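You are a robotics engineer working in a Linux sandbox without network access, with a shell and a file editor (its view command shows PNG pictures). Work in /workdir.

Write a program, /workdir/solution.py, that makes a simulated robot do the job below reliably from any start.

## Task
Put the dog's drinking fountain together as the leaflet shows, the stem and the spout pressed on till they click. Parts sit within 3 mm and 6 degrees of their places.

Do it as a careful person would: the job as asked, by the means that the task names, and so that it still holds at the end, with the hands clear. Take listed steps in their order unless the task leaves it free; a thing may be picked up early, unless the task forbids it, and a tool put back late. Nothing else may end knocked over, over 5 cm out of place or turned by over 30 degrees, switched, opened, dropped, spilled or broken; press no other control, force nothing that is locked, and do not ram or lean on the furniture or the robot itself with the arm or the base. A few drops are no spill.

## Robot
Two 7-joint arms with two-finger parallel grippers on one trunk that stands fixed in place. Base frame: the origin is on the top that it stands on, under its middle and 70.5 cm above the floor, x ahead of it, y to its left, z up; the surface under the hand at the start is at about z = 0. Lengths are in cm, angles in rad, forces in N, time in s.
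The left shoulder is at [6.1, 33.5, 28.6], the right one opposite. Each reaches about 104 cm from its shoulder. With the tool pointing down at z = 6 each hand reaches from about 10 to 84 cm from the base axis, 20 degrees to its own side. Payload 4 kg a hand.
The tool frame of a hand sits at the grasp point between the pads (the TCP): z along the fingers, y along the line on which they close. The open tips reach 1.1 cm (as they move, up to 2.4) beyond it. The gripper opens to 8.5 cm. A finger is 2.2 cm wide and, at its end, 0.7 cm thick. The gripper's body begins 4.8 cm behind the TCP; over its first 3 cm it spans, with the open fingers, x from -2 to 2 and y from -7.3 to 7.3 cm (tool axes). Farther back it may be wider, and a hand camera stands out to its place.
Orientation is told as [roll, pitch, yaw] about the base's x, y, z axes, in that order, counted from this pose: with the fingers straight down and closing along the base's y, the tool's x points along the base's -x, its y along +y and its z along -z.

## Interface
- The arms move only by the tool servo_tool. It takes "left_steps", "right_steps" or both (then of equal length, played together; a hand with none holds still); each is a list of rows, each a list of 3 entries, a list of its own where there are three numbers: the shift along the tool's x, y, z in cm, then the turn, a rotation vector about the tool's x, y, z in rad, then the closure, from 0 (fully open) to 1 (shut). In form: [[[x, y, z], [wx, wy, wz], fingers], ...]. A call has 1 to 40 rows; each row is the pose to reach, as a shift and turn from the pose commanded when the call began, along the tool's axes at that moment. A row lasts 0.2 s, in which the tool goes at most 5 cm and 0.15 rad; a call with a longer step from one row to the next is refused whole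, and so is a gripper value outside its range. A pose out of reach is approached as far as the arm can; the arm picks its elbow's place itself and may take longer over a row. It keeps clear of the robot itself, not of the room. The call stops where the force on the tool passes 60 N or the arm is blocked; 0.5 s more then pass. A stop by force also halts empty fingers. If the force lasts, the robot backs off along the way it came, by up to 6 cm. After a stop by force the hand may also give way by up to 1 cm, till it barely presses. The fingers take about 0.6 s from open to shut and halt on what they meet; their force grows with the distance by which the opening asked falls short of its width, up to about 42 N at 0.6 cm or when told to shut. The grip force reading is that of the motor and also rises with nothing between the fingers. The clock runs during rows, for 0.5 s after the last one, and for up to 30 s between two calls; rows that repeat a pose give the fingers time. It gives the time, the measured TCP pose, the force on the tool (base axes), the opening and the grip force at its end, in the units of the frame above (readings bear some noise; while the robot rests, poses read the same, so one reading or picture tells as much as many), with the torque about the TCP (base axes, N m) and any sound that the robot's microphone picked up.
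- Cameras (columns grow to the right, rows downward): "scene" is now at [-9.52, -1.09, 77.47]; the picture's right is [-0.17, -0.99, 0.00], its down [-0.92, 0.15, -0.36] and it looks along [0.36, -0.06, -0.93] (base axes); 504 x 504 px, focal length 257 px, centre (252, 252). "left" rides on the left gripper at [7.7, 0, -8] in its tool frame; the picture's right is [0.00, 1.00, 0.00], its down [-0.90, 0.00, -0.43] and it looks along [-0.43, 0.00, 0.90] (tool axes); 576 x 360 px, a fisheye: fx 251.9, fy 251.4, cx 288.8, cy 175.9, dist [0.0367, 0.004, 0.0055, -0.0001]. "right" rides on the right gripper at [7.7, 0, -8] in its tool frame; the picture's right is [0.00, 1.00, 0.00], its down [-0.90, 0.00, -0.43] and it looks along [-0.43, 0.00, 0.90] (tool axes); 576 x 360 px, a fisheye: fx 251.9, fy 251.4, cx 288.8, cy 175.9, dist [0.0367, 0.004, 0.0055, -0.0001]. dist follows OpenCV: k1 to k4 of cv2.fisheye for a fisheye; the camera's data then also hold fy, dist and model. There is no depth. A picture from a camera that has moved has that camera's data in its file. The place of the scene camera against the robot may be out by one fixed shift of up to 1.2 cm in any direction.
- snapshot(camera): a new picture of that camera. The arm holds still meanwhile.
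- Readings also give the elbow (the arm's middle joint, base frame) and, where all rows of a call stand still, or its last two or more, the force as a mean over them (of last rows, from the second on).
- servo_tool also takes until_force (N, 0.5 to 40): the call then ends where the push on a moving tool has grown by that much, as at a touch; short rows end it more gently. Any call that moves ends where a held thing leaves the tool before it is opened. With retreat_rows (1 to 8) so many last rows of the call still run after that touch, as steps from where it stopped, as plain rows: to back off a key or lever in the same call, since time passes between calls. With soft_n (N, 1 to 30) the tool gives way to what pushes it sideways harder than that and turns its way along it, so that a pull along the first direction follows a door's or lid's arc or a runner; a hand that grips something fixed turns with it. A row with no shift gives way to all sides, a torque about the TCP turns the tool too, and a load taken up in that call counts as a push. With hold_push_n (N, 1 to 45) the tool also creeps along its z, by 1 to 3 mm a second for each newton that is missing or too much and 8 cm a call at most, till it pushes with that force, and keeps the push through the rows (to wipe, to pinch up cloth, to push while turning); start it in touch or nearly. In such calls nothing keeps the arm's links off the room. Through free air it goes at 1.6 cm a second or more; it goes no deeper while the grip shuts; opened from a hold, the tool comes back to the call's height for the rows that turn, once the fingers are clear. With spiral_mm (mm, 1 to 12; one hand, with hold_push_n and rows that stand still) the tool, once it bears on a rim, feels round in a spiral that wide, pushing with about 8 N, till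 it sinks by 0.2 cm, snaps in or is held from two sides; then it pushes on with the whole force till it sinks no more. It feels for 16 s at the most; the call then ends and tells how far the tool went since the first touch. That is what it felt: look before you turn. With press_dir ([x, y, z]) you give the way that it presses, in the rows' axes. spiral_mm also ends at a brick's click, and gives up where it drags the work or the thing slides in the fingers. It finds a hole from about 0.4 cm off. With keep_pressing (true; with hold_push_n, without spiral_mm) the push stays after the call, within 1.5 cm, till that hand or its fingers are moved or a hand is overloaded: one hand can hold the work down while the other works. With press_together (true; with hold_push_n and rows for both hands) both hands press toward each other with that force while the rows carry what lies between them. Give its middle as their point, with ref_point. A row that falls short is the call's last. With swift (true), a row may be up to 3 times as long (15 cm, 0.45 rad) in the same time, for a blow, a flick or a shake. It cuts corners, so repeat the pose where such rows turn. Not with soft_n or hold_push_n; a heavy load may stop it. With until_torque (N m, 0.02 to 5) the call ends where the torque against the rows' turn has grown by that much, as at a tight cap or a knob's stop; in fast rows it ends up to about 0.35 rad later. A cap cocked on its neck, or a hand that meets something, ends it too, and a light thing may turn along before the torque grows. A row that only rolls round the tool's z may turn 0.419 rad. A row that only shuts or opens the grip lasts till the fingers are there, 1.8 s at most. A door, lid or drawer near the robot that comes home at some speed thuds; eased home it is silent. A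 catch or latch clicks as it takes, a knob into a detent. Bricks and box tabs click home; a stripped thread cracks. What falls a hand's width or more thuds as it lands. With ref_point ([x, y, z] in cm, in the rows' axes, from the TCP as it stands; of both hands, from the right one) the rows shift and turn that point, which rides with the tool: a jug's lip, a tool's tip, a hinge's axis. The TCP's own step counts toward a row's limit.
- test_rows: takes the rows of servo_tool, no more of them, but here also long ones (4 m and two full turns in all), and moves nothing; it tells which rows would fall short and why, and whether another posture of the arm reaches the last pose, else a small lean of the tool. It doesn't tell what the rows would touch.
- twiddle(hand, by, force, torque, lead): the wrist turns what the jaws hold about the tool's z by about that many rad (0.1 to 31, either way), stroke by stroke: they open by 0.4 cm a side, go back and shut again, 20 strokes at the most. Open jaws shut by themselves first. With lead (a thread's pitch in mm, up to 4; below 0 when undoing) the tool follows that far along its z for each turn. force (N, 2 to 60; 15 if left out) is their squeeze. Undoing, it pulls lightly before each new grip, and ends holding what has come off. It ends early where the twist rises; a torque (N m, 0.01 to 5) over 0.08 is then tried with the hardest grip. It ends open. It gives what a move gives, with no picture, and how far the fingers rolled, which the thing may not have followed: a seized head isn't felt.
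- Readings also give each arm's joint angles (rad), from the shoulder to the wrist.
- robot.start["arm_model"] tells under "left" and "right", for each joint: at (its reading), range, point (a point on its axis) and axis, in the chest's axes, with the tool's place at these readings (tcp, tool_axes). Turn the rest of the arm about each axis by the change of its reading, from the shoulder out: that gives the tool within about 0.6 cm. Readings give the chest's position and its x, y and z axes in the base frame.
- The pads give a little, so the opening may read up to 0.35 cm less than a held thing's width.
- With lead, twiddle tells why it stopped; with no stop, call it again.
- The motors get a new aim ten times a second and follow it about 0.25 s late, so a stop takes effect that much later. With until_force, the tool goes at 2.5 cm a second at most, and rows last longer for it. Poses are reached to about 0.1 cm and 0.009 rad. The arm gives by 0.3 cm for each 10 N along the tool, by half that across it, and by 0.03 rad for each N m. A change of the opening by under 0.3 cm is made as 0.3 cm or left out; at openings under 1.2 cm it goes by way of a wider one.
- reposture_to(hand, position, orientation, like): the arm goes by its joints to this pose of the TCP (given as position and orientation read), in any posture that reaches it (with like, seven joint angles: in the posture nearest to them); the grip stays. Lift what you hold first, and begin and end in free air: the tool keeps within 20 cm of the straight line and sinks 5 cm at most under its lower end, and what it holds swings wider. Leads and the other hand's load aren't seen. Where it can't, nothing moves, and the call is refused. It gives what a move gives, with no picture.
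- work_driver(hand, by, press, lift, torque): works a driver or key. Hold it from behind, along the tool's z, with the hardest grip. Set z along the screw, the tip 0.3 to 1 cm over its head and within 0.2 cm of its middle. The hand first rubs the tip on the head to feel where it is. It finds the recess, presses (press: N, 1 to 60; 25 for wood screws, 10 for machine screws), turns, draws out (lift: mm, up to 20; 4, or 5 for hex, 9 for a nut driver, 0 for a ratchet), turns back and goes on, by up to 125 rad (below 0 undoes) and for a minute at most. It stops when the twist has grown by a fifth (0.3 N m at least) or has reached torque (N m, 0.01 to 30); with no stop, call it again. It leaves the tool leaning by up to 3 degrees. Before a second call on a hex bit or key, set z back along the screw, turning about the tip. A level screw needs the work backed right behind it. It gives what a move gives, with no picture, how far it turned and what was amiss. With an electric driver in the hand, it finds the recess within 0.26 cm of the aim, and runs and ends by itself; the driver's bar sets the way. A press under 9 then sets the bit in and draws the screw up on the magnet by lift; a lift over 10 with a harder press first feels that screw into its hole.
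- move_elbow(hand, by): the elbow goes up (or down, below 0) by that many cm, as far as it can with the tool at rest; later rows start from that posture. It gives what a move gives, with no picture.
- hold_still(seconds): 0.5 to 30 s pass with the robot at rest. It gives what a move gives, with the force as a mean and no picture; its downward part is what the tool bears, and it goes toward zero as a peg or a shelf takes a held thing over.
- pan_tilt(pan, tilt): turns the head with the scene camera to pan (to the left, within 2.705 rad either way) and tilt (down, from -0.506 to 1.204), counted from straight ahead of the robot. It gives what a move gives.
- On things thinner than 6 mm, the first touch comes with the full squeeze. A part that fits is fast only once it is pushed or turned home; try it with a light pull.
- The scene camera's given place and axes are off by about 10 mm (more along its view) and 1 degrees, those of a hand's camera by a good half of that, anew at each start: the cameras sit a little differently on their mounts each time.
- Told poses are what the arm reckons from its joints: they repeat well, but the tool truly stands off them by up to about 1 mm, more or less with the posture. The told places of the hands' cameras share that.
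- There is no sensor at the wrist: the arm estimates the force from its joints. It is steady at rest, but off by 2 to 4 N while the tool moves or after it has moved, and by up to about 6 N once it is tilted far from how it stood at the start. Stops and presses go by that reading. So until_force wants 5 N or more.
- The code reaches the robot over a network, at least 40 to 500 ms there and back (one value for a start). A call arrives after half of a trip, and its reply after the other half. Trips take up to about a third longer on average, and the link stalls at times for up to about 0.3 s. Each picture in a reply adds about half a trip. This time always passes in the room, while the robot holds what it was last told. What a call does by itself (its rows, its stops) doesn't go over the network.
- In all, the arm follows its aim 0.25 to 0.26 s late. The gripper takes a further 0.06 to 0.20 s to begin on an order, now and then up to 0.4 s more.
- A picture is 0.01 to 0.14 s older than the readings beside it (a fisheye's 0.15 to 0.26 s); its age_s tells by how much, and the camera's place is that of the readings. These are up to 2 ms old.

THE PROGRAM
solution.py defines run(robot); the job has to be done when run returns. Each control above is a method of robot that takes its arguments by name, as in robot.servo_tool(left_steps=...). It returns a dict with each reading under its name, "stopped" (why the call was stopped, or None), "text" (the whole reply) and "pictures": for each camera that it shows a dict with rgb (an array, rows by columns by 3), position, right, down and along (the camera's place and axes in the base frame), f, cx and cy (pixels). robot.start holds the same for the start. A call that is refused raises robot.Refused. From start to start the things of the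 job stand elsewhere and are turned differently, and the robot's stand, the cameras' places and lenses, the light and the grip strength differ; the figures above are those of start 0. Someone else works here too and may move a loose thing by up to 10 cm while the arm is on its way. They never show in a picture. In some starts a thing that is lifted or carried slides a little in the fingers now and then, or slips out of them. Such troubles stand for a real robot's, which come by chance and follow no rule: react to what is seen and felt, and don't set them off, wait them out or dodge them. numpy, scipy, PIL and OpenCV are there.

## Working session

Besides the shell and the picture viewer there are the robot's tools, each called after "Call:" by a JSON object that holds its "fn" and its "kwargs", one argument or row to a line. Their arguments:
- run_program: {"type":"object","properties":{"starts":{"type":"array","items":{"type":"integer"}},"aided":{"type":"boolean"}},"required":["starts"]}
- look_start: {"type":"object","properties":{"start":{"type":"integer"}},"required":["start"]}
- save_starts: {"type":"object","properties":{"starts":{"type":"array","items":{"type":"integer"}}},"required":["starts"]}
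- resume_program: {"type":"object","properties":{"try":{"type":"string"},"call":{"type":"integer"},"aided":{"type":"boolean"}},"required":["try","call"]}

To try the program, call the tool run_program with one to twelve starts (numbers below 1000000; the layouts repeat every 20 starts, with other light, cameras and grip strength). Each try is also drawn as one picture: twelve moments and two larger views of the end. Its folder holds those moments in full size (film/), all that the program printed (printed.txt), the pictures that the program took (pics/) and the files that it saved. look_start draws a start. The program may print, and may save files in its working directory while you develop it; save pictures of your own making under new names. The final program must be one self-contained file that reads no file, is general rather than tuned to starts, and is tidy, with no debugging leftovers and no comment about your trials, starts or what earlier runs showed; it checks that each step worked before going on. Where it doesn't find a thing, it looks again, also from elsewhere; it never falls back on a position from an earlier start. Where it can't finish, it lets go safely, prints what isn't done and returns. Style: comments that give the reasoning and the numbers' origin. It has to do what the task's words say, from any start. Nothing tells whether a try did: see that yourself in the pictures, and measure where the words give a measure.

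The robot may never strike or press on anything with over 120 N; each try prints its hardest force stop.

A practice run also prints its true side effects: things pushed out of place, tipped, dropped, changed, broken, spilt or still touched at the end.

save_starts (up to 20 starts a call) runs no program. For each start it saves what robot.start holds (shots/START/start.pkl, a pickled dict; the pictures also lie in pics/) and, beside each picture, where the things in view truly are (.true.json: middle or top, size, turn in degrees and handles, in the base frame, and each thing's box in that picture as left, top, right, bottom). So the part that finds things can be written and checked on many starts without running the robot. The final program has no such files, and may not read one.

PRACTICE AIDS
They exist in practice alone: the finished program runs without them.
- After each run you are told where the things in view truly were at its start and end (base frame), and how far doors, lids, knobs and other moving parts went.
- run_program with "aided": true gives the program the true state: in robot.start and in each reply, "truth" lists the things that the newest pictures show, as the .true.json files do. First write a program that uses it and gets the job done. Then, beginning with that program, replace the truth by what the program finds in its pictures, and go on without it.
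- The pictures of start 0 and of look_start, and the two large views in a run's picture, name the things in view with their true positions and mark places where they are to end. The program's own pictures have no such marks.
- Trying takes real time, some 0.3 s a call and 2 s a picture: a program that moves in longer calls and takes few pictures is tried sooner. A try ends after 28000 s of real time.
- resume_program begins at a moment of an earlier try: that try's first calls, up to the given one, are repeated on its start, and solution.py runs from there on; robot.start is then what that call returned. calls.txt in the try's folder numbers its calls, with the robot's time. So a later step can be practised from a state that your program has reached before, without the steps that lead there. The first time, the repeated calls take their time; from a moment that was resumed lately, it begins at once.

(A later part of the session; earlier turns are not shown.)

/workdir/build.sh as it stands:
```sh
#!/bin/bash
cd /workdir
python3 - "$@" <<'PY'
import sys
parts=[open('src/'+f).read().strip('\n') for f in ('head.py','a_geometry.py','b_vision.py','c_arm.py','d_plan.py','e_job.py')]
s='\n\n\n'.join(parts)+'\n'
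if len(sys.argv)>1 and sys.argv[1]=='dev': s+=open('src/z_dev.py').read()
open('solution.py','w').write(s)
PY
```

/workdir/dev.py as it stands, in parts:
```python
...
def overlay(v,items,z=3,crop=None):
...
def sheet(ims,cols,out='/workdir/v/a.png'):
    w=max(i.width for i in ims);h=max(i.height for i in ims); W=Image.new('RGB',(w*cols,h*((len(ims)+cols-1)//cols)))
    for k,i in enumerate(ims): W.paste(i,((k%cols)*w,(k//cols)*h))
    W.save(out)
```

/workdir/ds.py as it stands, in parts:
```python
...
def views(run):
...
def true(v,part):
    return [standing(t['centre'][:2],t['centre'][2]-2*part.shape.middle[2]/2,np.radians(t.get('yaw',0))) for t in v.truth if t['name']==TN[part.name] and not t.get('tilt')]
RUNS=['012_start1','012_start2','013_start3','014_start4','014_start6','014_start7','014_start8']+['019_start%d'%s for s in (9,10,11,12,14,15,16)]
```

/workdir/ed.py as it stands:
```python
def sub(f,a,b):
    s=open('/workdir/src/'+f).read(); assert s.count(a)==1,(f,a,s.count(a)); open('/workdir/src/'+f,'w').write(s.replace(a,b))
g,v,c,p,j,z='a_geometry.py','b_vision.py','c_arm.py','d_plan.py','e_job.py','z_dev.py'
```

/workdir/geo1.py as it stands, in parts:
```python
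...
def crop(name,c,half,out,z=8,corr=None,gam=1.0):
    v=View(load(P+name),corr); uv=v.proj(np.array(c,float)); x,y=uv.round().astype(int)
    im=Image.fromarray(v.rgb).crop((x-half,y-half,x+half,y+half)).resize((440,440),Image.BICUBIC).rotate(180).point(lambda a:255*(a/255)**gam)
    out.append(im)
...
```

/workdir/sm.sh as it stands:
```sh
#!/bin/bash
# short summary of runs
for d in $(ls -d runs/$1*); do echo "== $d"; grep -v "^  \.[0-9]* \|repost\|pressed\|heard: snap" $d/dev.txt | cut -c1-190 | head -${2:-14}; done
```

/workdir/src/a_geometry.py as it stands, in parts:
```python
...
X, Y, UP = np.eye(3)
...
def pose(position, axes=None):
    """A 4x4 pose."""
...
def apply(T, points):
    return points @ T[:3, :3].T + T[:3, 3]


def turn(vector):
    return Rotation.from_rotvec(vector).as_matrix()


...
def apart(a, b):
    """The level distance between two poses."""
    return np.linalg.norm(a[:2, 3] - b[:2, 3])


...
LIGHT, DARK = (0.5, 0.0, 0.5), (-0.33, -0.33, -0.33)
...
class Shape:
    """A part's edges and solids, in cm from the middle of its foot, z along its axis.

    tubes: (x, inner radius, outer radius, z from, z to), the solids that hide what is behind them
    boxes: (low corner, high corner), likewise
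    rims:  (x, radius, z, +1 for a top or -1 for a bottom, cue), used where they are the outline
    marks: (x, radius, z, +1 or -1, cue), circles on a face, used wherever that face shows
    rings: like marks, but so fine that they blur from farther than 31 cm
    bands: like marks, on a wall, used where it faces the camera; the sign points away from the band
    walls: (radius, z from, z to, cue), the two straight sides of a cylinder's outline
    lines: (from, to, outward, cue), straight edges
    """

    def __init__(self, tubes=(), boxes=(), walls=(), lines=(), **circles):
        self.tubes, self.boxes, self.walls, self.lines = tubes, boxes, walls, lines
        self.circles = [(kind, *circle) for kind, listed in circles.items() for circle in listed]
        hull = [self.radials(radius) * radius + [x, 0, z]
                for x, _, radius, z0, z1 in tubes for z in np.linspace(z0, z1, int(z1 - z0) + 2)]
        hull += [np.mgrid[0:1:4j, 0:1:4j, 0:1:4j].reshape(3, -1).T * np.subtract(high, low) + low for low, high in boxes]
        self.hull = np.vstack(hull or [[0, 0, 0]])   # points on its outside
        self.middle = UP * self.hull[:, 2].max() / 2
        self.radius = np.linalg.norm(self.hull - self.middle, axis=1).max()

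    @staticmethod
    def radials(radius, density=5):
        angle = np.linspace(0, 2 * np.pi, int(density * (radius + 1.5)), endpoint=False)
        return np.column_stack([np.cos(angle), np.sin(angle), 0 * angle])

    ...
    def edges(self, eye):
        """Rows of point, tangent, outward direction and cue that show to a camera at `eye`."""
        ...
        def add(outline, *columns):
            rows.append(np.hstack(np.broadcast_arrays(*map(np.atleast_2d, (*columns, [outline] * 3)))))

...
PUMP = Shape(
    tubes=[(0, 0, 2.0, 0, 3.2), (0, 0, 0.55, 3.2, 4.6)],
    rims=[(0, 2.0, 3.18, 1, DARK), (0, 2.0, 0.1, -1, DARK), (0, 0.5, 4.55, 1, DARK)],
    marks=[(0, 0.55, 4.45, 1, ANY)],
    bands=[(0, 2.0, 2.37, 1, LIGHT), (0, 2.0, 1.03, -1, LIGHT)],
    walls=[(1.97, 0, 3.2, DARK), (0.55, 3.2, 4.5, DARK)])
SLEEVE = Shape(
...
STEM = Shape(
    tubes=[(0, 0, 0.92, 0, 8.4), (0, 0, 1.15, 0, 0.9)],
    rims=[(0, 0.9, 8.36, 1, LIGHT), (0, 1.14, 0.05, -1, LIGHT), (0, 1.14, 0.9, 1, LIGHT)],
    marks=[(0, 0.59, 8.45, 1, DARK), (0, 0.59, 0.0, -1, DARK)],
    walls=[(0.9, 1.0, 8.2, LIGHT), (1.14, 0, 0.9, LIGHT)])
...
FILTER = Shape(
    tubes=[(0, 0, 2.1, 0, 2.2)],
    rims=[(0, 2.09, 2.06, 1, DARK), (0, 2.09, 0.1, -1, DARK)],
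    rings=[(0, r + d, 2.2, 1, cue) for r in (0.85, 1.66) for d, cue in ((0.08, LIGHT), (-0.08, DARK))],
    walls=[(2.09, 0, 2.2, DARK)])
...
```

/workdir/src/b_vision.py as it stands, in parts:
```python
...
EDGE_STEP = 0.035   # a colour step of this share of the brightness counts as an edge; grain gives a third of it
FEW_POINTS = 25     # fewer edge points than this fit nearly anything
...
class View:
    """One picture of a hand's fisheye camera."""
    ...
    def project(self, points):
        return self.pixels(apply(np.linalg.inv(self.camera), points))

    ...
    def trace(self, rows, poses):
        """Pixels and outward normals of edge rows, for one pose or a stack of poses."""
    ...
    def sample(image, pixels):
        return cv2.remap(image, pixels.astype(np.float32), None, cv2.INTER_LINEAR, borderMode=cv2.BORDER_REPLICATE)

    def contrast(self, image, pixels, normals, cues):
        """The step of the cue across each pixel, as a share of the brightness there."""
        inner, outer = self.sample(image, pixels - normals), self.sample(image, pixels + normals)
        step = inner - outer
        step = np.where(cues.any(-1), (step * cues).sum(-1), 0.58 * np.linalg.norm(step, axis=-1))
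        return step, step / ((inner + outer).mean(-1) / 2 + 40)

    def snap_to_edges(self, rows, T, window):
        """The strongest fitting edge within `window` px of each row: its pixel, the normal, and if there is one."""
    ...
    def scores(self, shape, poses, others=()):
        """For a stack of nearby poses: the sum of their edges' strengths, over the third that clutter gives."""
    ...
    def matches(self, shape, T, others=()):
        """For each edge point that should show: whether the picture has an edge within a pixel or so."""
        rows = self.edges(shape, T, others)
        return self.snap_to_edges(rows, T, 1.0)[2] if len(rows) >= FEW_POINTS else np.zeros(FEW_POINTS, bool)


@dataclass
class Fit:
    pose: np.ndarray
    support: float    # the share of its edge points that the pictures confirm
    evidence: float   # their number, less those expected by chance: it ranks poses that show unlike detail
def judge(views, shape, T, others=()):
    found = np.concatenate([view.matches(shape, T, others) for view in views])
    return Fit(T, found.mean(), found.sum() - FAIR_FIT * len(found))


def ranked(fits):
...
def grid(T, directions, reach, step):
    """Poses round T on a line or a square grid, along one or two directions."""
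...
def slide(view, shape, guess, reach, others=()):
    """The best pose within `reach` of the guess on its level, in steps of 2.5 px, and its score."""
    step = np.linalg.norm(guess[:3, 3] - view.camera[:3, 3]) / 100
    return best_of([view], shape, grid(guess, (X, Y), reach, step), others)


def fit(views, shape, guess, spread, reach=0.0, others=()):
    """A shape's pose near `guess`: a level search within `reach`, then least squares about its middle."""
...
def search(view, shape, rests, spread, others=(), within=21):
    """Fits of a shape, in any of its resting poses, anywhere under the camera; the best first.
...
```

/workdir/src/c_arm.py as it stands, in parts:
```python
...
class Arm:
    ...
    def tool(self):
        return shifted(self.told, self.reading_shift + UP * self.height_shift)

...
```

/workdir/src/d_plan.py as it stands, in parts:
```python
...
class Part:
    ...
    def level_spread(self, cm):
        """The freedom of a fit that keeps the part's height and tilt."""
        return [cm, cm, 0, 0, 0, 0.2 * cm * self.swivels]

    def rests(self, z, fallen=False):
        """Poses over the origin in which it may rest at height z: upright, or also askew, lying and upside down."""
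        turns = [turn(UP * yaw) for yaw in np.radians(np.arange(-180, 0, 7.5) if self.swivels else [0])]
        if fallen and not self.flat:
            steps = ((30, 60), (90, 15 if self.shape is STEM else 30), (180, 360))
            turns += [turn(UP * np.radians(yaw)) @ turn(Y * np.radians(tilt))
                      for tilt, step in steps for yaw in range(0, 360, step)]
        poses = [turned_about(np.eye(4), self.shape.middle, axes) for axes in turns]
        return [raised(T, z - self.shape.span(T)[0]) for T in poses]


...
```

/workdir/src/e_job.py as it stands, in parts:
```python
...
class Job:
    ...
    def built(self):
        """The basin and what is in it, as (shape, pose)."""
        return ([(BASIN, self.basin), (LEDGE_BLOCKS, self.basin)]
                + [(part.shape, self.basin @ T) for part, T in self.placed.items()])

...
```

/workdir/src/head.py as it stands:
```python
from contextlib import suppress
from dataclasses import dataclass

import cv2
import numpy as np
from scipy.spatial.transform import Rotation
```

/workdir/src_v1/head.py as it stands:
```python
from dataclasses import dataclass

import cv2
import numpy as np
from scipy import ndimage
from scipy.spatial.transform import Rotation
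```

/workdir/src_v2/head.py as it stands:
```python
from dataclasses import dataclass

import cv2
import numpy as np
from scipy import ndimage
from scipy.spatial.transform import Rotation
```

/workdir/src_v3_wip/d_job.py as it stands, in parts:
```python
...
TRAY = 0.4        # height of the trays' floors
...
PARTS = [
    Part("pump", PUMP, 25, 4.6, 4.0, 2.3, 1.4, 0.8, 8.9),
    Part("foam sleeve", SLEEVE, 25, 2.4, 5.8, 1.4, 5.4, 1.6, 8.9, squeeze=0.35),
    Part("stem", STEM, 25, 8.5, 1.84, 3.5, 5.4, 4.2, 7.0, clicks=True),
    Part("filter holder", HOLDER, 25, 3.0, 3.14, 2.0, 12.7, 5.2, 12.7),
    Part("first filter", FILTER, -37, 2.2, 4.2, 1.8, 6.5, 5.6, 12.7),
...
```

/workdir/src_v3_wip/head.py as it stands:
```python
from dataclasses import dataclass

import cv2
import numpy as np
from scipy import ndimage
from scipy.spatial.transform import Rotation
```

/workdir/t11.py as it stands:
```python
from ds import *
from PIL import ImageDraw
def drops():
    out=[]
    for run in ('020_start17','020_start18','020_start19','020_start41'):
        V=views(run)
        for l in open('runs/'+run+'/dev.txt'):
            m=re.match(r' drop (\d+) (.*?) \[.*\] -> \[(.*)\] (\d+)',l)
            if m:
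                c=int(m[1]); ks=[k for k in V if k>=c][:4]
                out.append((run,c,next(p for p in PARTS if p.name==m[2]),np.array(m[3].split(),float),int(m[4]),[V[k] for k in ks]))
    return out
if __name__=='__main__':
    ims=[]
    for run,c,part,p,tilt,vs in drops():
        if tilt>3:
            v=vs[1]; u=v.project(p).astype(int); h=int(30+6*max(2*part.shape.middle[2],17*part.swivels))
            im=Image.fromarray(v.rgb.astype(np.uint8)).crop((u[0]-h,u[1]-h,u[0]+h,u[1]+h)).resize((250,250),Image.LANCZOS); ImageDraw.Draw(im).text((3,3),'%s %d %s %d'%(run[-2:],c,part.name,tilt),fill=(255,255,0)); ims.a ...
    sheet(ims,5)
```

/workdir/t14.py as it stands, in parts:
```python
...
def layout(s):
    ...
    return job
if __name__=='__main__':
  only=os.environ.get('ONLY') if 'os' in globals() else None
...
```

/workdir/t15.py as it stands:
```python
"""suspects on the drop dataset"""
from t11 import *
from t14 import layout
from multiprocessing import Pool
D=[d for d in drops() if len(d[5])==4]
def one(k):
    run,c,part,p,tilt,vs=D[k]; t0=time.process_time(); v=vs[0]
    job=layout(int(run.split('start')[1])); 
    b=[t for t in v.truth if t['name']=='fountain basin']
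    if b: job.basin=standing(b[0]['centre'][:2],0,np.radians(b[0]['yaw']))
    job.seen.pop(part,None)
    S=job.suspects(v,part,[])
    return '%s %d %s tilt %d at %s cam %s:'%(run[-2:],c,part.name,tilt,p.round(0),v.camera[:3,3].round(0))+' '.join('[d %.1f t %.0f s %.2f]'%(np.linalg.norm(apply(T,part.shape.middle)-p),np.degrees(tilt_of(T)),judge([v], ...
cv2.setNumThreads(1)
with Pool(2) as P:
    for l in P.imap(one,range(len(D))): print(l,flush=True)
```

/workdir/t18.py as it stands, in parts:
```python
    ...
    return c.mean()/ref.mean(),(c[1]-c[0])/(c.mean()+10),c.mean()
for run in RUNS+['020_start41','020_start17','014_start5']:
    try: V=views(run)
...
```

```bash
cd /workdir && python3 - <<'E'
from ed import *
sub(g,'''    lines: (from, to, outward, cue), straight edges
    """

    def __init__(self, tubes=(), boxes=(), walls=(), lines=(), **circles):
        self.tubes, self.boxes, self.walls, self.lines = tubes, boxes, walls, lines
''','''    lines: (from, to, outward, cue), straight edges
    black: whether it is darker than anything around
    """

    def __init__(self, tubes=(), boxes=(), walls=(), lines=(), black=False, **circles):
        self.tubes, self.boxes, self.walls, self.lines, self.black = tubes, boxes, walls, lines, black
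''')
sub(g,'''        self.radius = np.linalg.norm(self.hull - self.middle, axis=1).max()
''','')
sub(g,'''    walls=[(1.97, 0, 3.2, DARK), (0.55, 3.2, 4.5, DARK)])''','''    walls=[(1.97, 0, 3.2, DARK), (0.55, 3.2, 4.5, DARK)],
    black=True)''')
sub(v,'''        return self.snap_to_edges(rows, T, 1.0)[2] if len(rows) >= FEW_POINTS else np.zeros(FEW_POINTS, bool)
''','''        return self.snap_to_edges(rows, T, 1.0)[2] if len(rows) >= FEW_POINTS else np.zeros(FEW_POINTS, bool)

    def brightness(self, shape, T):
        """Of a shape's middle, as a share of the picture's."""
        core = self.project(apply(T, shape.middle + 0.6 * (shape.hull - shape.middle)))
        return np.median(self.sample(self.soft, core[None])) / np.median(self.soft[60:300:4, 120:456:4])
''')
sub(v,'''    found = np.concatenate([view.matches(shape, T, others) for view in views])
''','''    found = np.concatenate([view.matches(shape, T, others) for view in views])
    # The empty seat has the pump's outline, but is at least 0.7 as bright as the picture, the pump at most 0.6.
    found &= not shape.black or min(view.brightness(shape, T) for view in views) < 0.65
''')
sub(p,'''        turns = [turn(UP * yaw) for yaw in np.radians(np.arange(-180, 0, 7.5) if self.swivels else [0])]
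        if fallen and not self.flat:
            steps = ((30, 60), (90, 15 if self.shape is STEM else 30), (180, 360))
            turns += [turn(UP * np.radians(yaw)) @ turn(Y * np.radians(tilt))
                      for tilt, step in steps for yaw in range(0, 360, step)]
''','''        angles = [(0, yaw) for yaw in (np.arange(-180, 0, 7.5) if self.swivels else [0])]
        if fallen:
            angles += [(25, yaw) for yaw in range(0, 360, 10 if self.swivels else 60)]
        if fallen and not self.flat:
            angles += [(90, yaw) for yaw in range(0, 360, 15 if self.shape is STEM else 30)] + [(180, 0)]
        turns = Rotation.from_euler("yz", angles, degrees=True).as_matrix()
''')
E
grep -n "radius" src/*.py | grep "\.radius"; sed -i 's/^D=\[d for d in drops() if len(d\[5\])==4\]/D=[d for d in drops() if len(d[5])==4 and d[4]>3 or d[1]<40]/; s/job.seen.pop(part,None)/[job.seen.pop(q) for q in list(job.seen) if q.shape is part.shape]; job.seen.update({q:T for q in PARTS[4:6] if q is not part for T in true(v,q)[:1] if np.linalg.norm(T[:2,3]-p[:2])>2})/' t15.py; OMP_NUM_THREADS=1 python3 t15.py
```

```text
17 36 pump tilt 0 at [20. 26.  3.] cam [21. 26. 33.]:[d 0.1 t 0 s 0.95] cpu 1
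17 61 foam sleeve tilt 12 at [22. 14.  2.] cam [23. 15. 33.]:[d 0.6 t 0 s 0.86] cpu 0
17 83 stem tilt 92 at [24. 22.  1.] cam [21. 16. 33.]:[d 0.4 t 86 s 0.70] [d 17.0 t 27 s 0.62] cpu 13
17 128 first filter tilt 166 at [22.  0.  2.] cam [ 23. -10.  34.]:[d 30.1 t 0 s 1.00] cpu 0
17 193 spout tilt 155 at [31. 22.  2.] cam [31. 18. 33.]:[d 0.4 t 0 s 0.80] cpu 1
18 37 pump tilt 90 at [28.  4.  2.] cam [26.  9. 34.]:[d 0.1 t 94 s 0.92] cpu 9
18 123 first filter tilt 12 at [ 29. -12.   2.] cam [ 29. -12.  34.]:[d 19.2 t 0 s 1.00] cpu 0
18 145 second filter tilt 11 at [ 29. -12.   2.] cam [ 29. -12.  34.]:[d 2.4 t 7 s 0.65] [d 3.9 t 169 s 0.88] cpu 10
19 36 pump tilt 0 at [26. 23.  3.] cam [26. 23. 35.]:[d 0.1 t 0 s 0.94] cpu 0
19 80 stem tilt 83 at [34.  6.  2.] cam [26.  8. 35.]:[d 0.6 t 84 s 0.69] [d 1.8 t 88 s 0.69] cpu 14
19 102 filter holder tilt 26 at [31.  5.  6.] cam [32.  6. 35.]:[d 0.3 t 26 s 0.90] cpu 40
19 124 first filter tilt 161 at [ 22. -28.   2.] cam [ 23. -33.  33.]:[d 10.6 t 0 s 1.00] cpu 0
19 146 second filter tilt 13 at [ 30. -15.   2.] cam [ 30. -13.  33.]:[d 15.5 t 0 s 0.91] cpu 0
19 198 spout tilt 180 at [ 34. -12.   2.] cam [ 29. -10.  35.]:[d 0.5 t 179 s 0.94] [d 1.8 t 178 s 0.67] cpu 21
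41 37 pump tilt 0 at [28.  6.  2.] cam [27.  6. 34.]:[d 0.4 t 0 s 0.92] cpu 0
41 101 filter holder tilt 6 at [32.  8.  2.] cam [30.  5. 34.]:[d 0.2 t 6 s 0.97] cpu 40
41 124 first filter tilt 12 at [28. -8.  2.] cam [28. -8. 33.]:[d 24.3 t 0 s 1.00] cpu 0
```

```bash
cd /workdir && ./build.sh dev
```

```text
(no output)
```

Call:
{"fn": "run_program", "kwargs": {
  "starts": [13,12],
  "aided": true
}}

```text
start 13: the program ran to its end; ended at 385 s after 227 calls; force stops 0; side effects: none; picture: runs/021_start13/film.png
truly, at the start (base frame, cm): fountain basin middle [28.7, -6.1, 3.5], turned -98.0 degrees; fountain pump middle [22.7, 23.2, 2.7], turned -102.0 degrees; foam sleeve middle [24.6, 32.5, 1.6], turned -102.0 degrees; filter holder middle [33.5, 27.1, 1.9], turned -102.0 degrees; drinking dish middle [28.7, -45.5, 1.7], turned -79.0 degrees; carbon filter middle [21.6, -32.1, 1.5], turned -79.0 degrees; carbon filter middle [30.5, -30.4, 1.5], turned -79.0 degrees; riser stem middle [21.1, 15.4, 4.7], turned -102.0 degrees; fountain spout middle [30.8, 12.9, 2.0], turned -102.0 degrees; fountain leaflet middle [53.2, 18.7, 13.3], turned -90.0 degrees; filter tray middle [27.8, -40.6, 0.6], turned -79.0 degrees; coffee dripper middle [50.7, -67.8, 15.9], turned 170.0 degrees; coffee pad middle [40.0, -62.5, 1.8], turned 0.0 degrees; coffee pad middle [40.0, -62.5, 0.6], turned 0.0 degrees; coffee carafe middle [50.4, -67.7, 5.8], turned 170.0 degrees; pump tray middle [28.0, 24.2, 1.2], turned -102.0 degrees
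truly, at the end (base frame, cm): fountain basin middle [28.7, -6.1, 3.5], turned -98.0 degrees; filter holder middle [28.7, -6.1, 6.7], turned -98.0 degrees; drinking dish middle [28.7, -6.1, 9.5], turned -35.0 degrees; carbon filter middle [28.1, -10.3, 6.7], turned -151.0 degrees; riser stem middle [28.7, -6.1, 8.5], turned -87.0 degrees; fountain spout middle [28.7, -6.1, 12.9], turned -101.0 degrees; coffee dripper middle [50.7, -67.8, 15.9], turned 170.0 degrees; filter tray middle [27.8, -40.6, 0.6], turned -79.0 degrees; coffee mill crank middle [29.0, -78.7, 19.8], turned to 0.0 degrees (shut 0.0, open 360.0); coffee pad middle [40.0, -62.5, 1.8], turned 0.0 degrees; coffee pad middle [40.0, -62.5, 0.6], turned 0.0 degrees; coffee mill middle [29.0, -72.0, 8.3], turned -90.0 degrees; coffee mill drawer middle [26.8, -72.0, 3.2], slid to 0.0 (shut 0.0, open 7.5); coffee carafe middle [50.4, -67.7, 5.8], turned 170.0 degrees; pump tray middle [28.0, 24.2, 1.2], turned -102.0 degrees; cup of coffee beans middle [36.0, -83.0, 3.5], turned 0.0 degrees
truly, parts that move: coffee mill drawer slides from 0 (shut) to 75 (open) mm: 0 at the start, 0 to 0 on the way, 0 at the end; coffee mill crank turns from 0 (shut) to 360 (open) degrees: 0 at the start, 0 to 0 on the way, 0 at the end
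lowest elbow 48.53 cpu 29 t 385.0

start 12: the program ran to its end; ended at 346 s after 230 calls; force stops 0; side effects: none; picture: runs/021_start12/film.png
truly, at the start (base frame, cm): fountain basin middle [29.5, -9.6, 3.5], turned -77.0 degrees; fountain pump middle [23.4, 22.7, 2.7], turned -99.0 degrees; foam sleeve middle [24.9, 32.1, 1.6], turned -99.0 degrees; filter holder middle [34.0, 27.1, 1.9], turned -99.0 degrees; drinking dish middle [31.5, -46.7, 1.7], turned -90.0 degrees; carbon filter middle [27.1, -32.2, 1.5], turned -90.0 degrees; carbon filter middle [36.1, -32.2, 1.5], turned -90.0 degrees; riser stem middle [22.2, 14.8, 4.7], turned -99.0 degrees; fountain spout middle [32.0, 12.8, 2.0], turned -99.0 degrees; fountain leaflet middle [53.4, 19.3, 13.3], turned -89.0 degrees; pump tray middle [28.7, 23.9, 1.2], turned -99.0 degrees; filter tray middle [31.6, -41.7, 0.6], turned -90.0 degrees
truly, at the end (base frame, cm): fountain basin middle [29.5, -9.6, 3.5], turned -77.0 degrees; foam sleeve middle [29.6, -9.6, 2.8], turned -109.0 degrees; filter holder middle [29.6, -9.7, 6.7], turned -77.0 degrees; drinking dish middle [29.6, -9.7, 9.5], turned -46.0 degrees; carbon filter middle [30.5, -13.8, 6.7], turned -147.0 degrees; riser stem middle [29.6, -9.7, 8.5], turned -84.0 degrees; fountain spout middle [29.6, -9.7, 12.9], turned -99.0 degrees; filter tray middle [31.6, -41.7, 0.6], turned -90.0 degrees; coffee mill crank middle [29.0, -78.7, 19.8], turned to 0.0 degrees (shut 0.0, open 360.0); coffee dripper middle [50.7, -67.8, 15.9], turned 170.0 degrees; coffee pad middle [40.0, -62.5, 1.8], turned 0.0 degrees; coffee pad middle [40.0, -62.5, 0.6], turned 0.0 degrees; coffee mill middle [29.0, -72.0, 8.3], turned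 -90.0 degrees; coffee mill drawer middle [26.8, -72.0, 3.2], slid to 0.0 (shut 0.0, open 7.5); coffee carafe middle [50.4, -67.7, 5.8], turned 170.0 degrees; pump tray middle [28.7, 23.9, 1.2], turned -99.0 degrees
truly, parts that move: coffee mill drawer slides from 0 (shut) to 75 (open) mm: 0 at the start, 0 to 0 on the way, 0 at the end; coffee mill crank turns from 0 (shut) to 360 (open) degrees: 0 at the start, 0 to 0 on the way, 0 at the end
lowest elbow 48.5 cpu 30 t 345.6
```

```bash
cd /workdir && ./sm.sh 021 && cut -c1-150 runs/021_start13/dev.txt | head -130
```

```text
== runs/021_start12
   #66 t=116.4 ['stopped in row 7 (left hand): the held thing left the tool; the commanded pose is now the measured one']
   #93 t=149.9 ['the left tool went since the first touch: [0.01, 0.02, -0.82]', 'stopped in row 7 (left hand): it sank and bears again, or is held from two sides; the commanded pose is now 
lowest elbow 48.5 cpu 30 t 345.6
== runs/021_start13
lowest elbow 48.53 cpu 29 t 385.0
   repost 16.7 right [-1.244, 0.55, -1.829, 1.805, 0.536, 1.503, 2.175] [11.6, -53.81, 64.8]
   repost 22.8 left [-1.239, 0.55, -1.817, 1.799, 0.529, 1.506, 2.183] [11.68, 53.71, 64.8]
  .11 calib  right [-0.44 -0.51 -1.14] [ 1. -4. -7.] [28.8  -6.24  0.  ] [[28.7, -6.1, 3.5]]
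  .13 basin  0.92 [28.81 -6.24  0.  ] err [ 0.11 -0.14] yaw 0.2
  .15 spot dish 0.92 [ 28.8  -45.72   0.4 ] err [ 0.1  -0.22  0.  ] tilt 0/0
  .15 spot first filter 1.00 [ 30.56 -30.64   0.4 ] err [ 0.06 -0.24  0.  ] tilt 0/0
  .22 calib  left [-0.5  -0.3   0.69] [ 1.  4. -4.] [28.71 -6.09 -0.01] [[28.7, -6.1, 3.5]]
  .24 basin  0.92 [28.71 -6.11  0.  ] err [ 0.01 -0.01] yaw 0.4
  .26 spot filter holder 0.91 [33.55 27.08  0.4 ] err [ 0.05 -0.02  0.  ] tilt 0/0 yaw 0.7
  .26 spot foam sleeve 0.99 [24.61 32.46  0.4 ] err [ 0.01 -0.04 -0.  ] tilt 0/0
  .26 spot stem 0.97 [21.16 15.32  0.4 ] err [ 0.06 -0.08 -0.1 ] tilt 0/0
  .26 spot spout 1.00 [30.86 12.85  0.4 ] err [ 0.06 -0.05 -0.05] tilt 0/0
  .26 spot pump 0.91 [22.75 23.13  0.4 ] err [ 0.05 -0.07 -0.  ] tilt 0/0
  .30 close pump 0.81 [22.83 23.15  0.25] err [ 0.09 -0.04 -0.15] tilt 1/0
  .30 plan pump left yaw 0.26 lean 0.22 cost 0.86 [23.08 23.25  4.26]
  .32 confirm pump 0.79 [22.74 23.17  0.4 ] err [ 0.04 -0.03 -0.  ] tilt 0/0
  .34 confirm pump 0.82 [22.73 23.17  0.4 ] err [ 0.03 -0.03 -0.  ] tilt 0/0
  .38 grip pump 0.86 [-0.61 -0.01  3.95] err [ 0.11  0.02 -0.16] tilt 1/0
  .38 basin  1.00 [28.71 -6.06  0.03] err [0.01 0.04] yaw 0.4
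  .40 grip pump 0.41 [-0.89 -0.07  5.17] err [ 0.11 -0.06 -1.4 ] tilt 1/0
  .42 down pump short -0.11 F [-0.6 -1.1  1.5] at [28.75 -6.    0.69] yaw -0.00 lean 0.23
  .48 basin  1.00 [28.72 -6.07  0.  ] err [0.02 0.03] yaw 0.4
  .48 close pump 0.69 [28.53 -6.16  0.63] err [ 0.04 -0.07 -0.18] tilt 3/0
  .50 spot filter holder 0.92 [33.53 27.04  0.4 ] err [ 0.03 -0.06  0.  ] tilt 0/0 yaw 0.6
  .50 spot foam sleeve 1.00 [24.61 32.43  0.4 ] err [ 0.01 -0.07 -0.  ] tilt 0/0
  .50 spot stem 0.96 [21.16 15.31  0.4 ] err [ 0.06 -0.09 -0.1 ] tilt 0/0
  .50 spot spout 0.98 [30.84 12.83  0.4 ] err [ 0.04 -0.07 -0.05] tilt 0/0
  .54 close foam sleeve 0.92 [24.67 32.51  0.38] err [ 0.08 -0.   -0.02] tilt 1/0
  .54 plan foam sleeve left yaw 0.26 lean 0.22 cost 0.88 [24.94 32.55  3.07]
  .56 confirm foam sleeve 0.99 [24.63 32.49  0.4 ] err [ 0.03 -0.01 -0.  ] tilt 0/0
  .58 confirm foam sleeve 0.98 [24.61 32.49  0.4 ] err [ 0.01 -0.01 -0.  ] tilt 0/0
  .62 grip foam sleeve 0.93 [-0.26 -0.    2.75] err [ 0.03  0.03 -0.  ] tilt 1/0
  .62 basin  1.00 [28.72 -6.06 -0.01] err [0.02 0.04] yaw 0.4
  .64 grip foam sleeve 1.00 [-0.25  0.    2.74] err [ 0.01 -0.03 -0.09] tilt 1/0
  .66 down foam sleeve short -0.06 F [-1.2 -0.9  1.7] at [28.7  -6.06  3.14] yaw 0.00 lean 0.22
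  .72 basin  1.00 [28.71 -6.09 -0.  ] err [0.01 0.01] yaw 0.4
  .72 close foam sleeve 0.97 [28.68 -6.12  1.61] err [-0.01 -0.04  0.01] tilt 1/0
  .74 spot filter holder 0.93 [33.53 27.08  0.4 ] err [ 0.03 -0.02  0.  ] tilt 0/0 yaw 0.5
  .74 spot stem 0.96 [21.15 15.34  0.4 ] err [ 0.05 -0.06 -0.1 ] tilt 0/0
  .74 spot spout 1.00 [30.83 12.87  0.4 ] err [ 0.03 -0.03 -0.05] tilt 0/0
  .78 close stem 0.96 [21.11 15.32  0.39] err [ 0.04 -0.07 -0.11] tilt 0/0
  .78 plan stem left yaw -0.26 lean 0.07 cost 0.71 [21.29 15.3   5.56]
  .80 confirm stem 0.97 [21.14 15.31  0.4 ] err [ 0.04 -0.09 -0.1 ] tilt 0/0
  .82 confirm stem 0.98 [21.14 15.35  0.4 ] err [ 0.04 -0.05 -0.1 ] tilt 0/0
  .86 grip stem 1.00 [-0.19  0.03  5.21] err [ 0.12  0.   -0.05] tilt 1/0
  .86 basin  1.00 [28.72 -6.05 -0.02] err [0.02 0.05] yaw 0.4
  .88 grip stem 0.88 [-0.17 -0.01  5.2 ] err [ 0.08  0.01 -0.01] tilt 1/0
  .90 down stem short 0.12 F [ 1.3 -0.6  0.2] at [28.67 -6.16  4.32] yaw -0.01 lean 0.08
  .91 pressed stem 15
   #92 t=171.0 ['heard: snap']
  .92 pressed stem 25
  .100 basin  1.00 [28.71 -6.09 -0.01] err [0.01 0.01] yaw 0.4
  .100 close stem 0.94 [28.72 -6.16  4.23] err [ 0.05 -0.04 -0.07] tilt 0/0
  .102 spot filter holder 0.91 [33.56 27.03  0.4 ] err [ 0.06 -0.07  0.  ] tilt 0/0 yaw 0.6
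  .102 spot spout 1.00 [30.86 12.81  0.4 ] err [ 0.06 -0.09 -0.05] tilt 0/0
  .106 close filter holder 0.91 [33.57 27.1   0.44] err [0.07 0.   0.04] tilt 0/0 yaw 0.5
  .106 plan filter holder left yaw 1.37 lean -0.00 cost 0.73 [33.57 27.09  3.94]
  .108 confirm filter holder 0.95 [33.55 27.11  0.4 ] err [0.05 0.01 0.  ] tilt 0/0 yaw 0.5
  .110 confirm filter holder 0.81 [33.55 27.14  0.4 ] err [0.05 0.04 0.  ] tilt 0/0 yaw 0.5
  .114 grip filter holder 0.85 [-0.05 -0.    3.61] err [ 0.03  0.05 -0.01] tilt 1/0 yaw 0.5
  .114 basin  1.00 [28.69 -6.03 -0.  ] err [-0.01  0.07] yaw 0.4
  .114 mate stem 0.97 [28.76 -6.06  4.2 ] err [ 0.06  0.04 -0.1 ] tilt 0/0
  .116 grip filter holder 0.87 [-0.04 -0.    3.61] err [0.08 0.07 0.  ] tilt 1/0 yaw 0.5
  .118 down filter holder short -0.07 F [0.2 0.1 0.5] at [28.75 -6.08  5.13] yaw 1.44 lean -0.00
  .124 basin  1.00 [28.72 -6.06 -0.01] err [0.02 0.04] yaw 0.4
  .124 close filter holder 0.81 [28.78 -6.12  5.22] err [ 0.09 -0.02  0.02] tilt 0/0 yaw 0.5
  .127 spot dish 0.91 [ 28.8 -45.7   0.4] err [ 0.1 -0.2  0. ] tilt 0/0
  .127 spot first filter 1.00 [ 30.57 -30.63   0.4 ] err [ 0.07 -0.23  0.  ] tilt 0/0
  .127 spot second filter 1.00 [ 21.71 -32.31   0.4 ] err [ 0.11 -0.21  0.  ] tilt 0/0
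  .131 close first filter 1.00 [ 30.61 -30.64   0.45] err [ 0.09 -0.24  0.05] tilt 1/0
  .131 plan first filter right yaw -0.26 lean 0.07 cost 1.19 [ 30.67 -30.69   3.67]
  .133 confirm first filter 1.00 [ 30.56 -30.63   0.4 ] err [ 0.06 -0.23 -0.  ] tilt 0/0
  .135 confirm first filter 1.00 [ 30.55 -30.63   0.4 ] err [ 0.05 -0.23 -0.  ] tilt 0/0
  .139 grip first filter 0.99 [-0.06  0.01  3.41] err [ 0.06 -0.2   0.01] tilt 1/0
  .139 basin  1.00 [28.75 -6.31  0.03] err [ 0.05 -0.21] yaw 0.4
  .139 mate stem 0.79 [28.8  -6.34  4.2 ] err [ 0.1  -0.24 -0.1 ] tilt 0/0
  .139 mate filter holder 0.88 [28.8  -6.39  5.2 ] err [ 0.1  -0.29 -0.  ] tilt 0/0 yaw 0.3
  .141 grip first filter 0.90 [-0.07  0.01  3.42] err [ 0.1  -0.24 -0.05] tilt 1/0
  .143 down first filter short -0.03 F [-1.  -0.8  2.6] at [ 28.23 -10.52   5.57] yaw -1.50 lean 0.08
  .149 basin  0.99 [28.79 -6.22  0.01] err [ 0.09 -0.12] yaw 0.4
  .149 close first filter 0.93 [ 28.17 -10.42   5.64] err [ 0.11 -0.12  0.04] tilt 2/0
  .151 spot dish 0.90 [ 28.82 -45.73   0.4 ] err [ 0.12 -0.23  0.  ] tilt 0/0
  .151 spot second filter 0.98 [ 21.73 -32.32   0.4 ] err [ 0.13 -0.22  0.  ] tilt 0/0
  .155 close second filter 1.00 [ 21.75 -32.26   0.39] err [ 0.14 -0.16 -0.01] tilt 0/0
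  .155 plan second filter right yaw -0.00 lean 0.30 cost 1.75 [ 22.15 -32.29   3.76]
  .157 confirm second filter 1.00 [ 21.72 -32.25   0.4 ] err [ 0.12 -0.15  0.  ] tilt 0/0
  .159 confirm second filter 0.98 [ 21.69 -32.26   0.4 ] err [ 0.09 -0.16  0.  ] tilt 0/0
  .163 grip second filter 0.97 [-0.55 -0.    3.3 ] err [ 0.11 -0.15 -0.13] tilt 1/0
  .163 basin  1.00 [28.85 -6.16 -0.06] err [ 0.15 -0.06] yaw 0.4
  .163 mate stem 0.88 [28.89 -6.21  4.2 ] err [ 0.19 -0.11 -0.1 ] tilt 0/0
  .163 mate filter holder 0.87 [28.91 -6.16  5.2 ] err [ 0.21 -0.06 -0.  ] tilt 0/0 yaw 0.1
  .165 grip second filter 0.91 [-0.58  0.    3.34] err [ 0.17 -0.1  -0.1 ] tilt 1/0
  .167 down second filter short 0.07 F [-0.4  0.1  2.7] at [29.51 -2.    5.67] yaw 1.00 lean 0.30
  .173 basin  0.99 [28.77 -6.23 -0.01] err [ 0.07 -0.13] yaw 0.4
  .173 close second filter 0.93 [29.46 -2.03  5.62] err [ 0.16 -0.14  0.02] tilt 1/0
  .175 spot dish 0.91 [ 28.85 -45.68   0.4 ] err [ 0.15 -0.18  0.  ] tilt 0/0
  .179 close dish 0.90 [ 28.79 -45.7    0.49] err [ 0.09 -0.19  0.09] tilt 0/0
  .179 plan dish right yaw -0.79 lean -0.00 cost 0.56 [ 28.8  -45.69   3.53]
  .181 confirm dish 0.85 [ 28.77 -45.72   0.4 ] err [ 0.07 -0.22  0.  ] tilt 0/0
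  .183 confirm dish 0.85 [ 28.78 -45.73   0.4 ] err [ 0.08 -0.23  0.  ] tilt 0/0
  .187 grip dish 0.91 [0.11 0.   3.63] err [ 0.15 -0.19 -0.01] tilt 1/0
  .187 basin  1.00 [28.82 -6.23  0.03] err [ 0.12 -0.13] yaw 0.4
  .187 mate stem 0.74 [28.85 -6.26  4.2 ] err [ 0.15 -0.16 -0.1 ] tilt 0/0
  .187 mate filter holder 0.92 [28.89 -6.27  5.2 ] err [ 0.19 -0.17 -0.  ] tilt 0/0 yaw 0.2
  .189 grip dish 0.91 [0.11 0.01 3.64] err [ 0.17 -0.17  0.  ] tilt 1/0
  .191 down dish short 0.02 F [0.6 0.2 3.6] at [28.89 -6.29  8.22] yaw -0.01 lean -0.00
  .197 basin  1.00 [28.81 -6.2  -0.01] err [ 0.11 -0.1 ] yaw 0.4
  .197 close dish 0.88 [28.84 -6.27  8.23] err [ 0.14 -0.17  0.03] tilt 0/0
  .200 spot spout 1.00 [30.83 12.83  0.4 ] err [ 0.03 -0.07 -0.05] tilt 0/0
  .204 close spout 1.00 [30.78 12.87  0.46] err [ 0.   -0.04  0.01] tilt 1/0
  .204 plan spout left yaw -0.00 lean -0.00 cost 0.36 [30.83 12.87  3.49]
  .206 confirm spout 0.97 [30.79 12.85  0.4 ] err [-0.01 -0.05 -0.05] tilt 0/0
  .208 confirm spout 0.96 [30.79 12.87  0.4 ] err [-0.01 -0.03 -0.05] tilt 0/0
  .212 grip spout 0.93 [0.01 0.02 3.05] err [ 0.05 -0.05 -0.02] tilt 1/0
  .212 basin  1.00 [28.7  -6.1  -0.03] err [-0. -0.] yaw 0.4
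  .212 mate stem 0.98 [28.76 -6.15  4.2 ] err [ 0.06 -0.05 -0.1 ] tilt 0/0
  .212 mate filter holder 0.00 [28.76 -6.14  5.2 ] err [ 0.06 -0.04 -0.  ] tilt 0/0 yaw 0.2
  .214 grip spout 0.92 [0.01 0.01 3.05] err [ 0.06 -0.03 -0.01] tilt 1/0
  .217 down spout short 0.18 F [ 0.3 -0.8  0.7] at [28.74 -6.17 11.48] yaw 0.00 lean 0.00
  .218 pressed spout 15
   #219 t=372.1 ['heard: snap']
  .219 pressed spout 25
  .226 basin  1.00 [28.74 -6.07 -0.  ] err [0.04 0.03] yaw 0.4
  .226 close spout 1.00 [28.8  -6.12 11.3 ] err [ 0.1  -0.02 -0.05] tilt 0/0
lowest elbow 48.53 cpu 29 t 385.0
```

```bash
cd /workdir && cat > t19.py <<'E'
from ds import *
from t14 import layout
V=views('021_start13'); v=V[40]; part=PARTS[0]
held=np.linalg.inv(V[38].tool)@true(V[38],part)[0]
T=v.tool@held
S=grid(T,[UP],1.2,0.08); print(v.scores(PUMP,S).round(0)); print([round(judge([v],PUMP,P).support,2) for P in S])
ims=[overlay(v,[(PUMP,T,())],z=4,crop=400)]
v=V[15]; job=layout(13)
F=search(v,FILTER,PARTS[4].rests(TRAY),PARTS[4].level_spread(1),job.built())
for f in F: print(f.pose[:2,3],f.support,f.evidence)
for P in true(v,PARTS[4]): print(slide(v,FILTER,P,1)[1], len(v.edges(FILTER,P)))
ims.append(overlay(v,[(FILTER,f.pose,()) for f in F],z=2).resize((640,400)))
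sheet(ims,2)
E
python3 t19.py
```

```text
[ -8.  -8.  -9. -10. -11. -12. -14. -16. -17. -19. -20. -21. -20. -19. -20. -22. -24. -31. -41. -43. -40. -38. -38. -39. -41. -43. -43. -43. -45. -46. -45.]
[np.float64(0.45), np.float64(0.41), np.float64(0.41), np.float64(0.41), np.float64(0.33), np.float64(0.28), np.float64(0.26), np.float64(0.26), np.float64(0.26), np.float64(0.24), np.float64(0.28), np.float64(0.22), np.float64(0.23), np.float64(0.33), np.float64(0.56), np.float64(0.55), np.float64(0.56), np.float64(0.31), np.float64(0.21), np.float64(0.19), np.float64(0.2), np.float64(0.26), np.float64(0.26), np.float64(0.18), np.float64(0.15), np.float64(0.12), np.float64(0.14), np.float64(0.12), np.float64(0.12), np.float64(0.14), np.float64(0.11)]
[ 30.58  -30.637] 1.0 32.0
[ 21.688 -33.94 ] 0.640625 9.0
[ 24.721 -16.313] 0.6458333333333334 7.0
[ 33.965 -13.467] 0.6296296296296297 3.5
[ 29.109 -44.595] 0.375 -8.0
[ 49.509 -34.247] 0.0 -13.0
-0.6167189161074162 64
12.739318988223648 64
```

View /workdir/v/a.png

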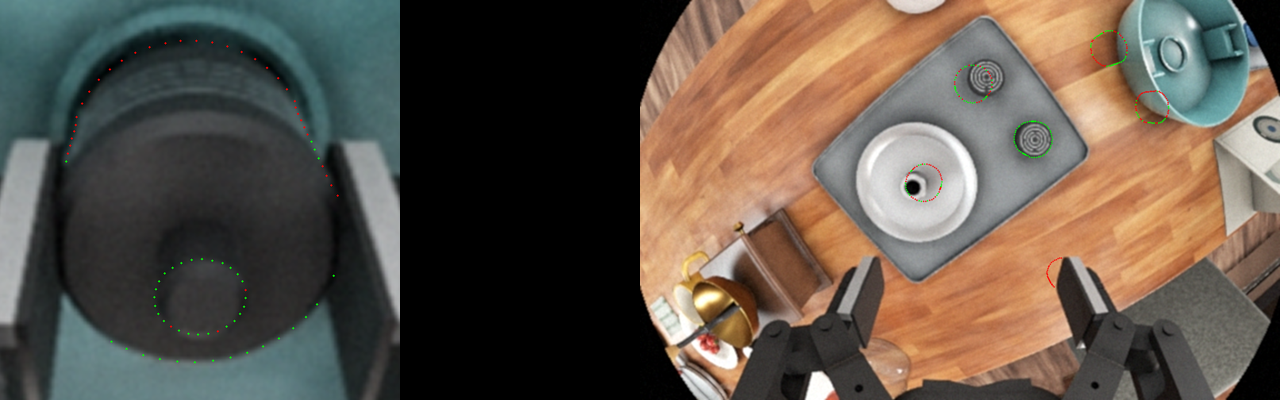

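```bash
cd /workdir && cat > t20.py <<'E'
"""wide-view search benchmark"""
from ds import *
import dev,os
from multiprocessing import Pool
ALL=RUNS+['021_start12','021_start13','020_start41','020_start17','020_start18','020_start19']
def cases():
    C=[]
    for run in ALL:
        V=views(run); n={}
        for k,v in V.items():
            if 23<v.tool[2,3]<25 and k>12:
                for part in PARTS[:3]+[PARTS[4]]+PARTS[6:]:
                    Ts=[T for T in true(v,part) if apart(T,v.camera)<16 and T[2,3]<.6]
                    if Ts and n.get(part,0)<(4 if part.shape is FILTER else 2): n[part]=n.get(part,0)+1; C.append((run,k,v,part,Ts))
    return C
C=cases()
def one(a):
    i,blur,soft,sat=a; run,k,v,part,Ts=C[i]
    rgb=cv2.GaussianBlur(v.rgb,(0,0),blur) if blur else v.rgb
    v.sharp=cv2.GaussianBlur(rgb,(0,0),.6); v.soft=cv2.GaussianBlur(rgb,(0,0),soft)
    def scores(self,shape,poses,others=()):
        rows=self.edges(shape,poses[len(poses)//2],others)
        if len(rows)<FEW_POINTS: return np.zeros(len(poses))
        some=rows[::1+len(rows)//60]
        _,share=self.contrast(self.soft,*self.trace(some,poses),some[:,9:])
        return (np.tanh(share/(sat*EDGE_STEP)).mean(1)-0.33)*len(rows)
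    View.scores=scores
    F=search(v,part.shape,part.rests(TRAY),part.level_spread(1))
    return [(part.name,max([f.support for f in F if apart(f.pose,T)<.5],default=0)) for T in Ts]
if __name__=='__main__':
    cv2.setNumThreads(1)
    with Pool(2) as P:
        for blur in (0,1.0):
            for soft,sat in ((1.2,3),(1.2,1.5),(1.2,.8),(.8,1.5),(.8,.8)):
                R=sum(P.map(one,[(i,blur,soft,sat) for i in range(len(C))]),[])
                print(blur,soft,sat,*['%s %d/%d/%d'%(n[-6:],sum(s>.7 for m,s in R if m==n),sum(s>.5 for m,s in R if m==n),sum(m==n for m,s in R)) for n in dict(R)],flush=True)
E
OMP_NUM_THREADS=1 timeout 560 python3 t20.py
```

```text
0 1.2 3 pump 24/24/24 sleeve 40/40/40 stem 36/36/36 spout 36/36/36 filter 65/65/74 dish 40/40/40
0 1.2 1.5 pump 24/24/24 sleeve 40/40/40 stem 36/36/36 spout 36/36/36 filter 56/56/74 dish 40/40/40
0 1.2 0.8 pump 24/24/24 sleeve 40/40/40 stem 36/36/36 spout 36/36/36 filter 41/41/74 dish 40/40/40
0 0.8 1.5 pump 24/24/24 sleeve 40/40/40 stem 36/36/36 spout 36/36/36 filter 65/65/74 dish 40/40/40
0 0.8 0.8 pump 24/24/24 sleeve 40/40/40 stem 36/36/36 spout 36/36/36 filter 49/49/74 dish 40/40/40
1.0 1.2 3 pump 24/24/24 sleeve 40/40/40 stem 36/36/36 spout 36/36/36 filter 55/55/74 dish 40/40/40
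1.0 1.2 1.5 pump 24/24/24 sleeve 40/40/40 stem 36/36/36 spout 36/36/36 filter 48/48/74 dish 40/40/40
1.0 1.2 0.8 pump 22/23/24 sleeve 40/40/40 stem 36/36/36 spout 36/36/36 filter 35/35/74 dish 40/40/40
1.0 0.8 1.5 pump 24/24/24 sleeve 40/40/40 stem 36/36/36 spout 36/36/36 filter 54/54/74 dish 40/40/40
```

```bash
cd /workdir && cat > t21.py <<'E'
from t20 import *
ims=[]; prof=[]
seen=set()
for run,k,v,part,Ts in C:
    if part.shape is FILTER and run not in seen:
        seen.add(run); T=Ts[0]; u=v.project(apply(T,UP*2.2)).round().astype(int)
        ims.append(Image.fromarray(v.rgb.astype(np.uint8)).crop((u[0]-28,u[1]-28,u[0]+28,u[1]+28)).resize((168,168),Image.BICUBIC))
        f=fit([v],FILTER,T,[1,1,0,0,0,0],.5); R=Shape.radials(8)
        prof.append([np.median(v.sample(v.sharp,v.project(apply(f.pose,R*r+UP*2.2))[None])) for r in np.arange(0,3.3,.15)])
sheet(ims,7); np.set_printoptions(precision=0); print((np.arange(0,3.3,.15)*100).astype(int)); print(np.array(prof).astype(int))
E
python3 t21.py
```

```text
[  0  15  30  44  60  75  89 105 120 135 150 165 179 195 210 225 240 254 270 285 300 315]
[[ 55  60  91 110  85 104 110  89 117 103  95 121  86  60  73  89  98 102 105 109 113 117]
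 [ 73  76 115 148 109 132 139 108 142 122 117 150 101  76 104 125 129 131 136 140 143 144]
 [ 71  79 115 139 113 124 129 111 131 120 109 132  99  74  96 108 110 112 115 117 119 122]
 [ 64  69 106 129 106 115 122 104 124 113 108 124  96  72  92 114 117 119 121 124 125 125]
 [ 59  67 111 141 105 124 127 100 129 110 104 135  91  66  86 102 105 108 112 116 121 125]
 [ 63  73 102 119 107 111 113 106 116 110 108 116  92  69  78  89  95 100 105 108 113 117]
 [ 53  54  83 119  79 101 110  73 117  94  81 119  74  53  69  85  90  92  95  99 102 106]
 [ 64  73 106 125 108 116 121 107 118 111 109 120  94  72  83  97 104 107 111 115 119 122]
 [ 49  56  86 100  84  96  98  87 100  93  90 102  76  54  65  78  83  85  88  92  96 100]
 [ 72  84 112 124 116 121 122 115 121 116 114 119  99  77  85 100 105 109 114 117 121 124]
 [ 59  69  91 101  91  97  99  93  99  96  95  97  81  67  70  80  84  87  90  94  97 100]
 [ 56  62  98 122  91 106 112  92 117 102  95 118  87  66  77  86  90  93  96 101 105 109]
 [ 66  73 111 140  97 125 134  97 138 118 107 145  96  65  86 106 110 112 115 120 125 129]
 [ 62  68  99 119  92 116 119  94 121 108  98 123  87  60  76  95  99 102 104 108 111 114]
 [ 59  68  90  99  92  99 100  93  97  94  93  96  78  62  69  77  81  84  87  91  94  97]
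 [ 69  79 111 126 108 120 124 108 128 118 114 129 100  74  83  99 106 109 113 117 121 124]
 [ 80  92 120 135 125 128 128 122 130 124 125 132 108  87  92 109 118 124 128 132 135 138]
 [ 77  90 123 137 124 133 135 123 134 128 127 135 110  80  96 116 123 125 129 133 136 139]
 [ 69  69 106 141 100 117 130  95 135 117 106 146  98  71  90 107 113 117 120 124 128 133]
 [ 65  67  99 135  95 117 130  92 141 113 104 141  91  62  82 103 108 111 115 119 124 127]]
```

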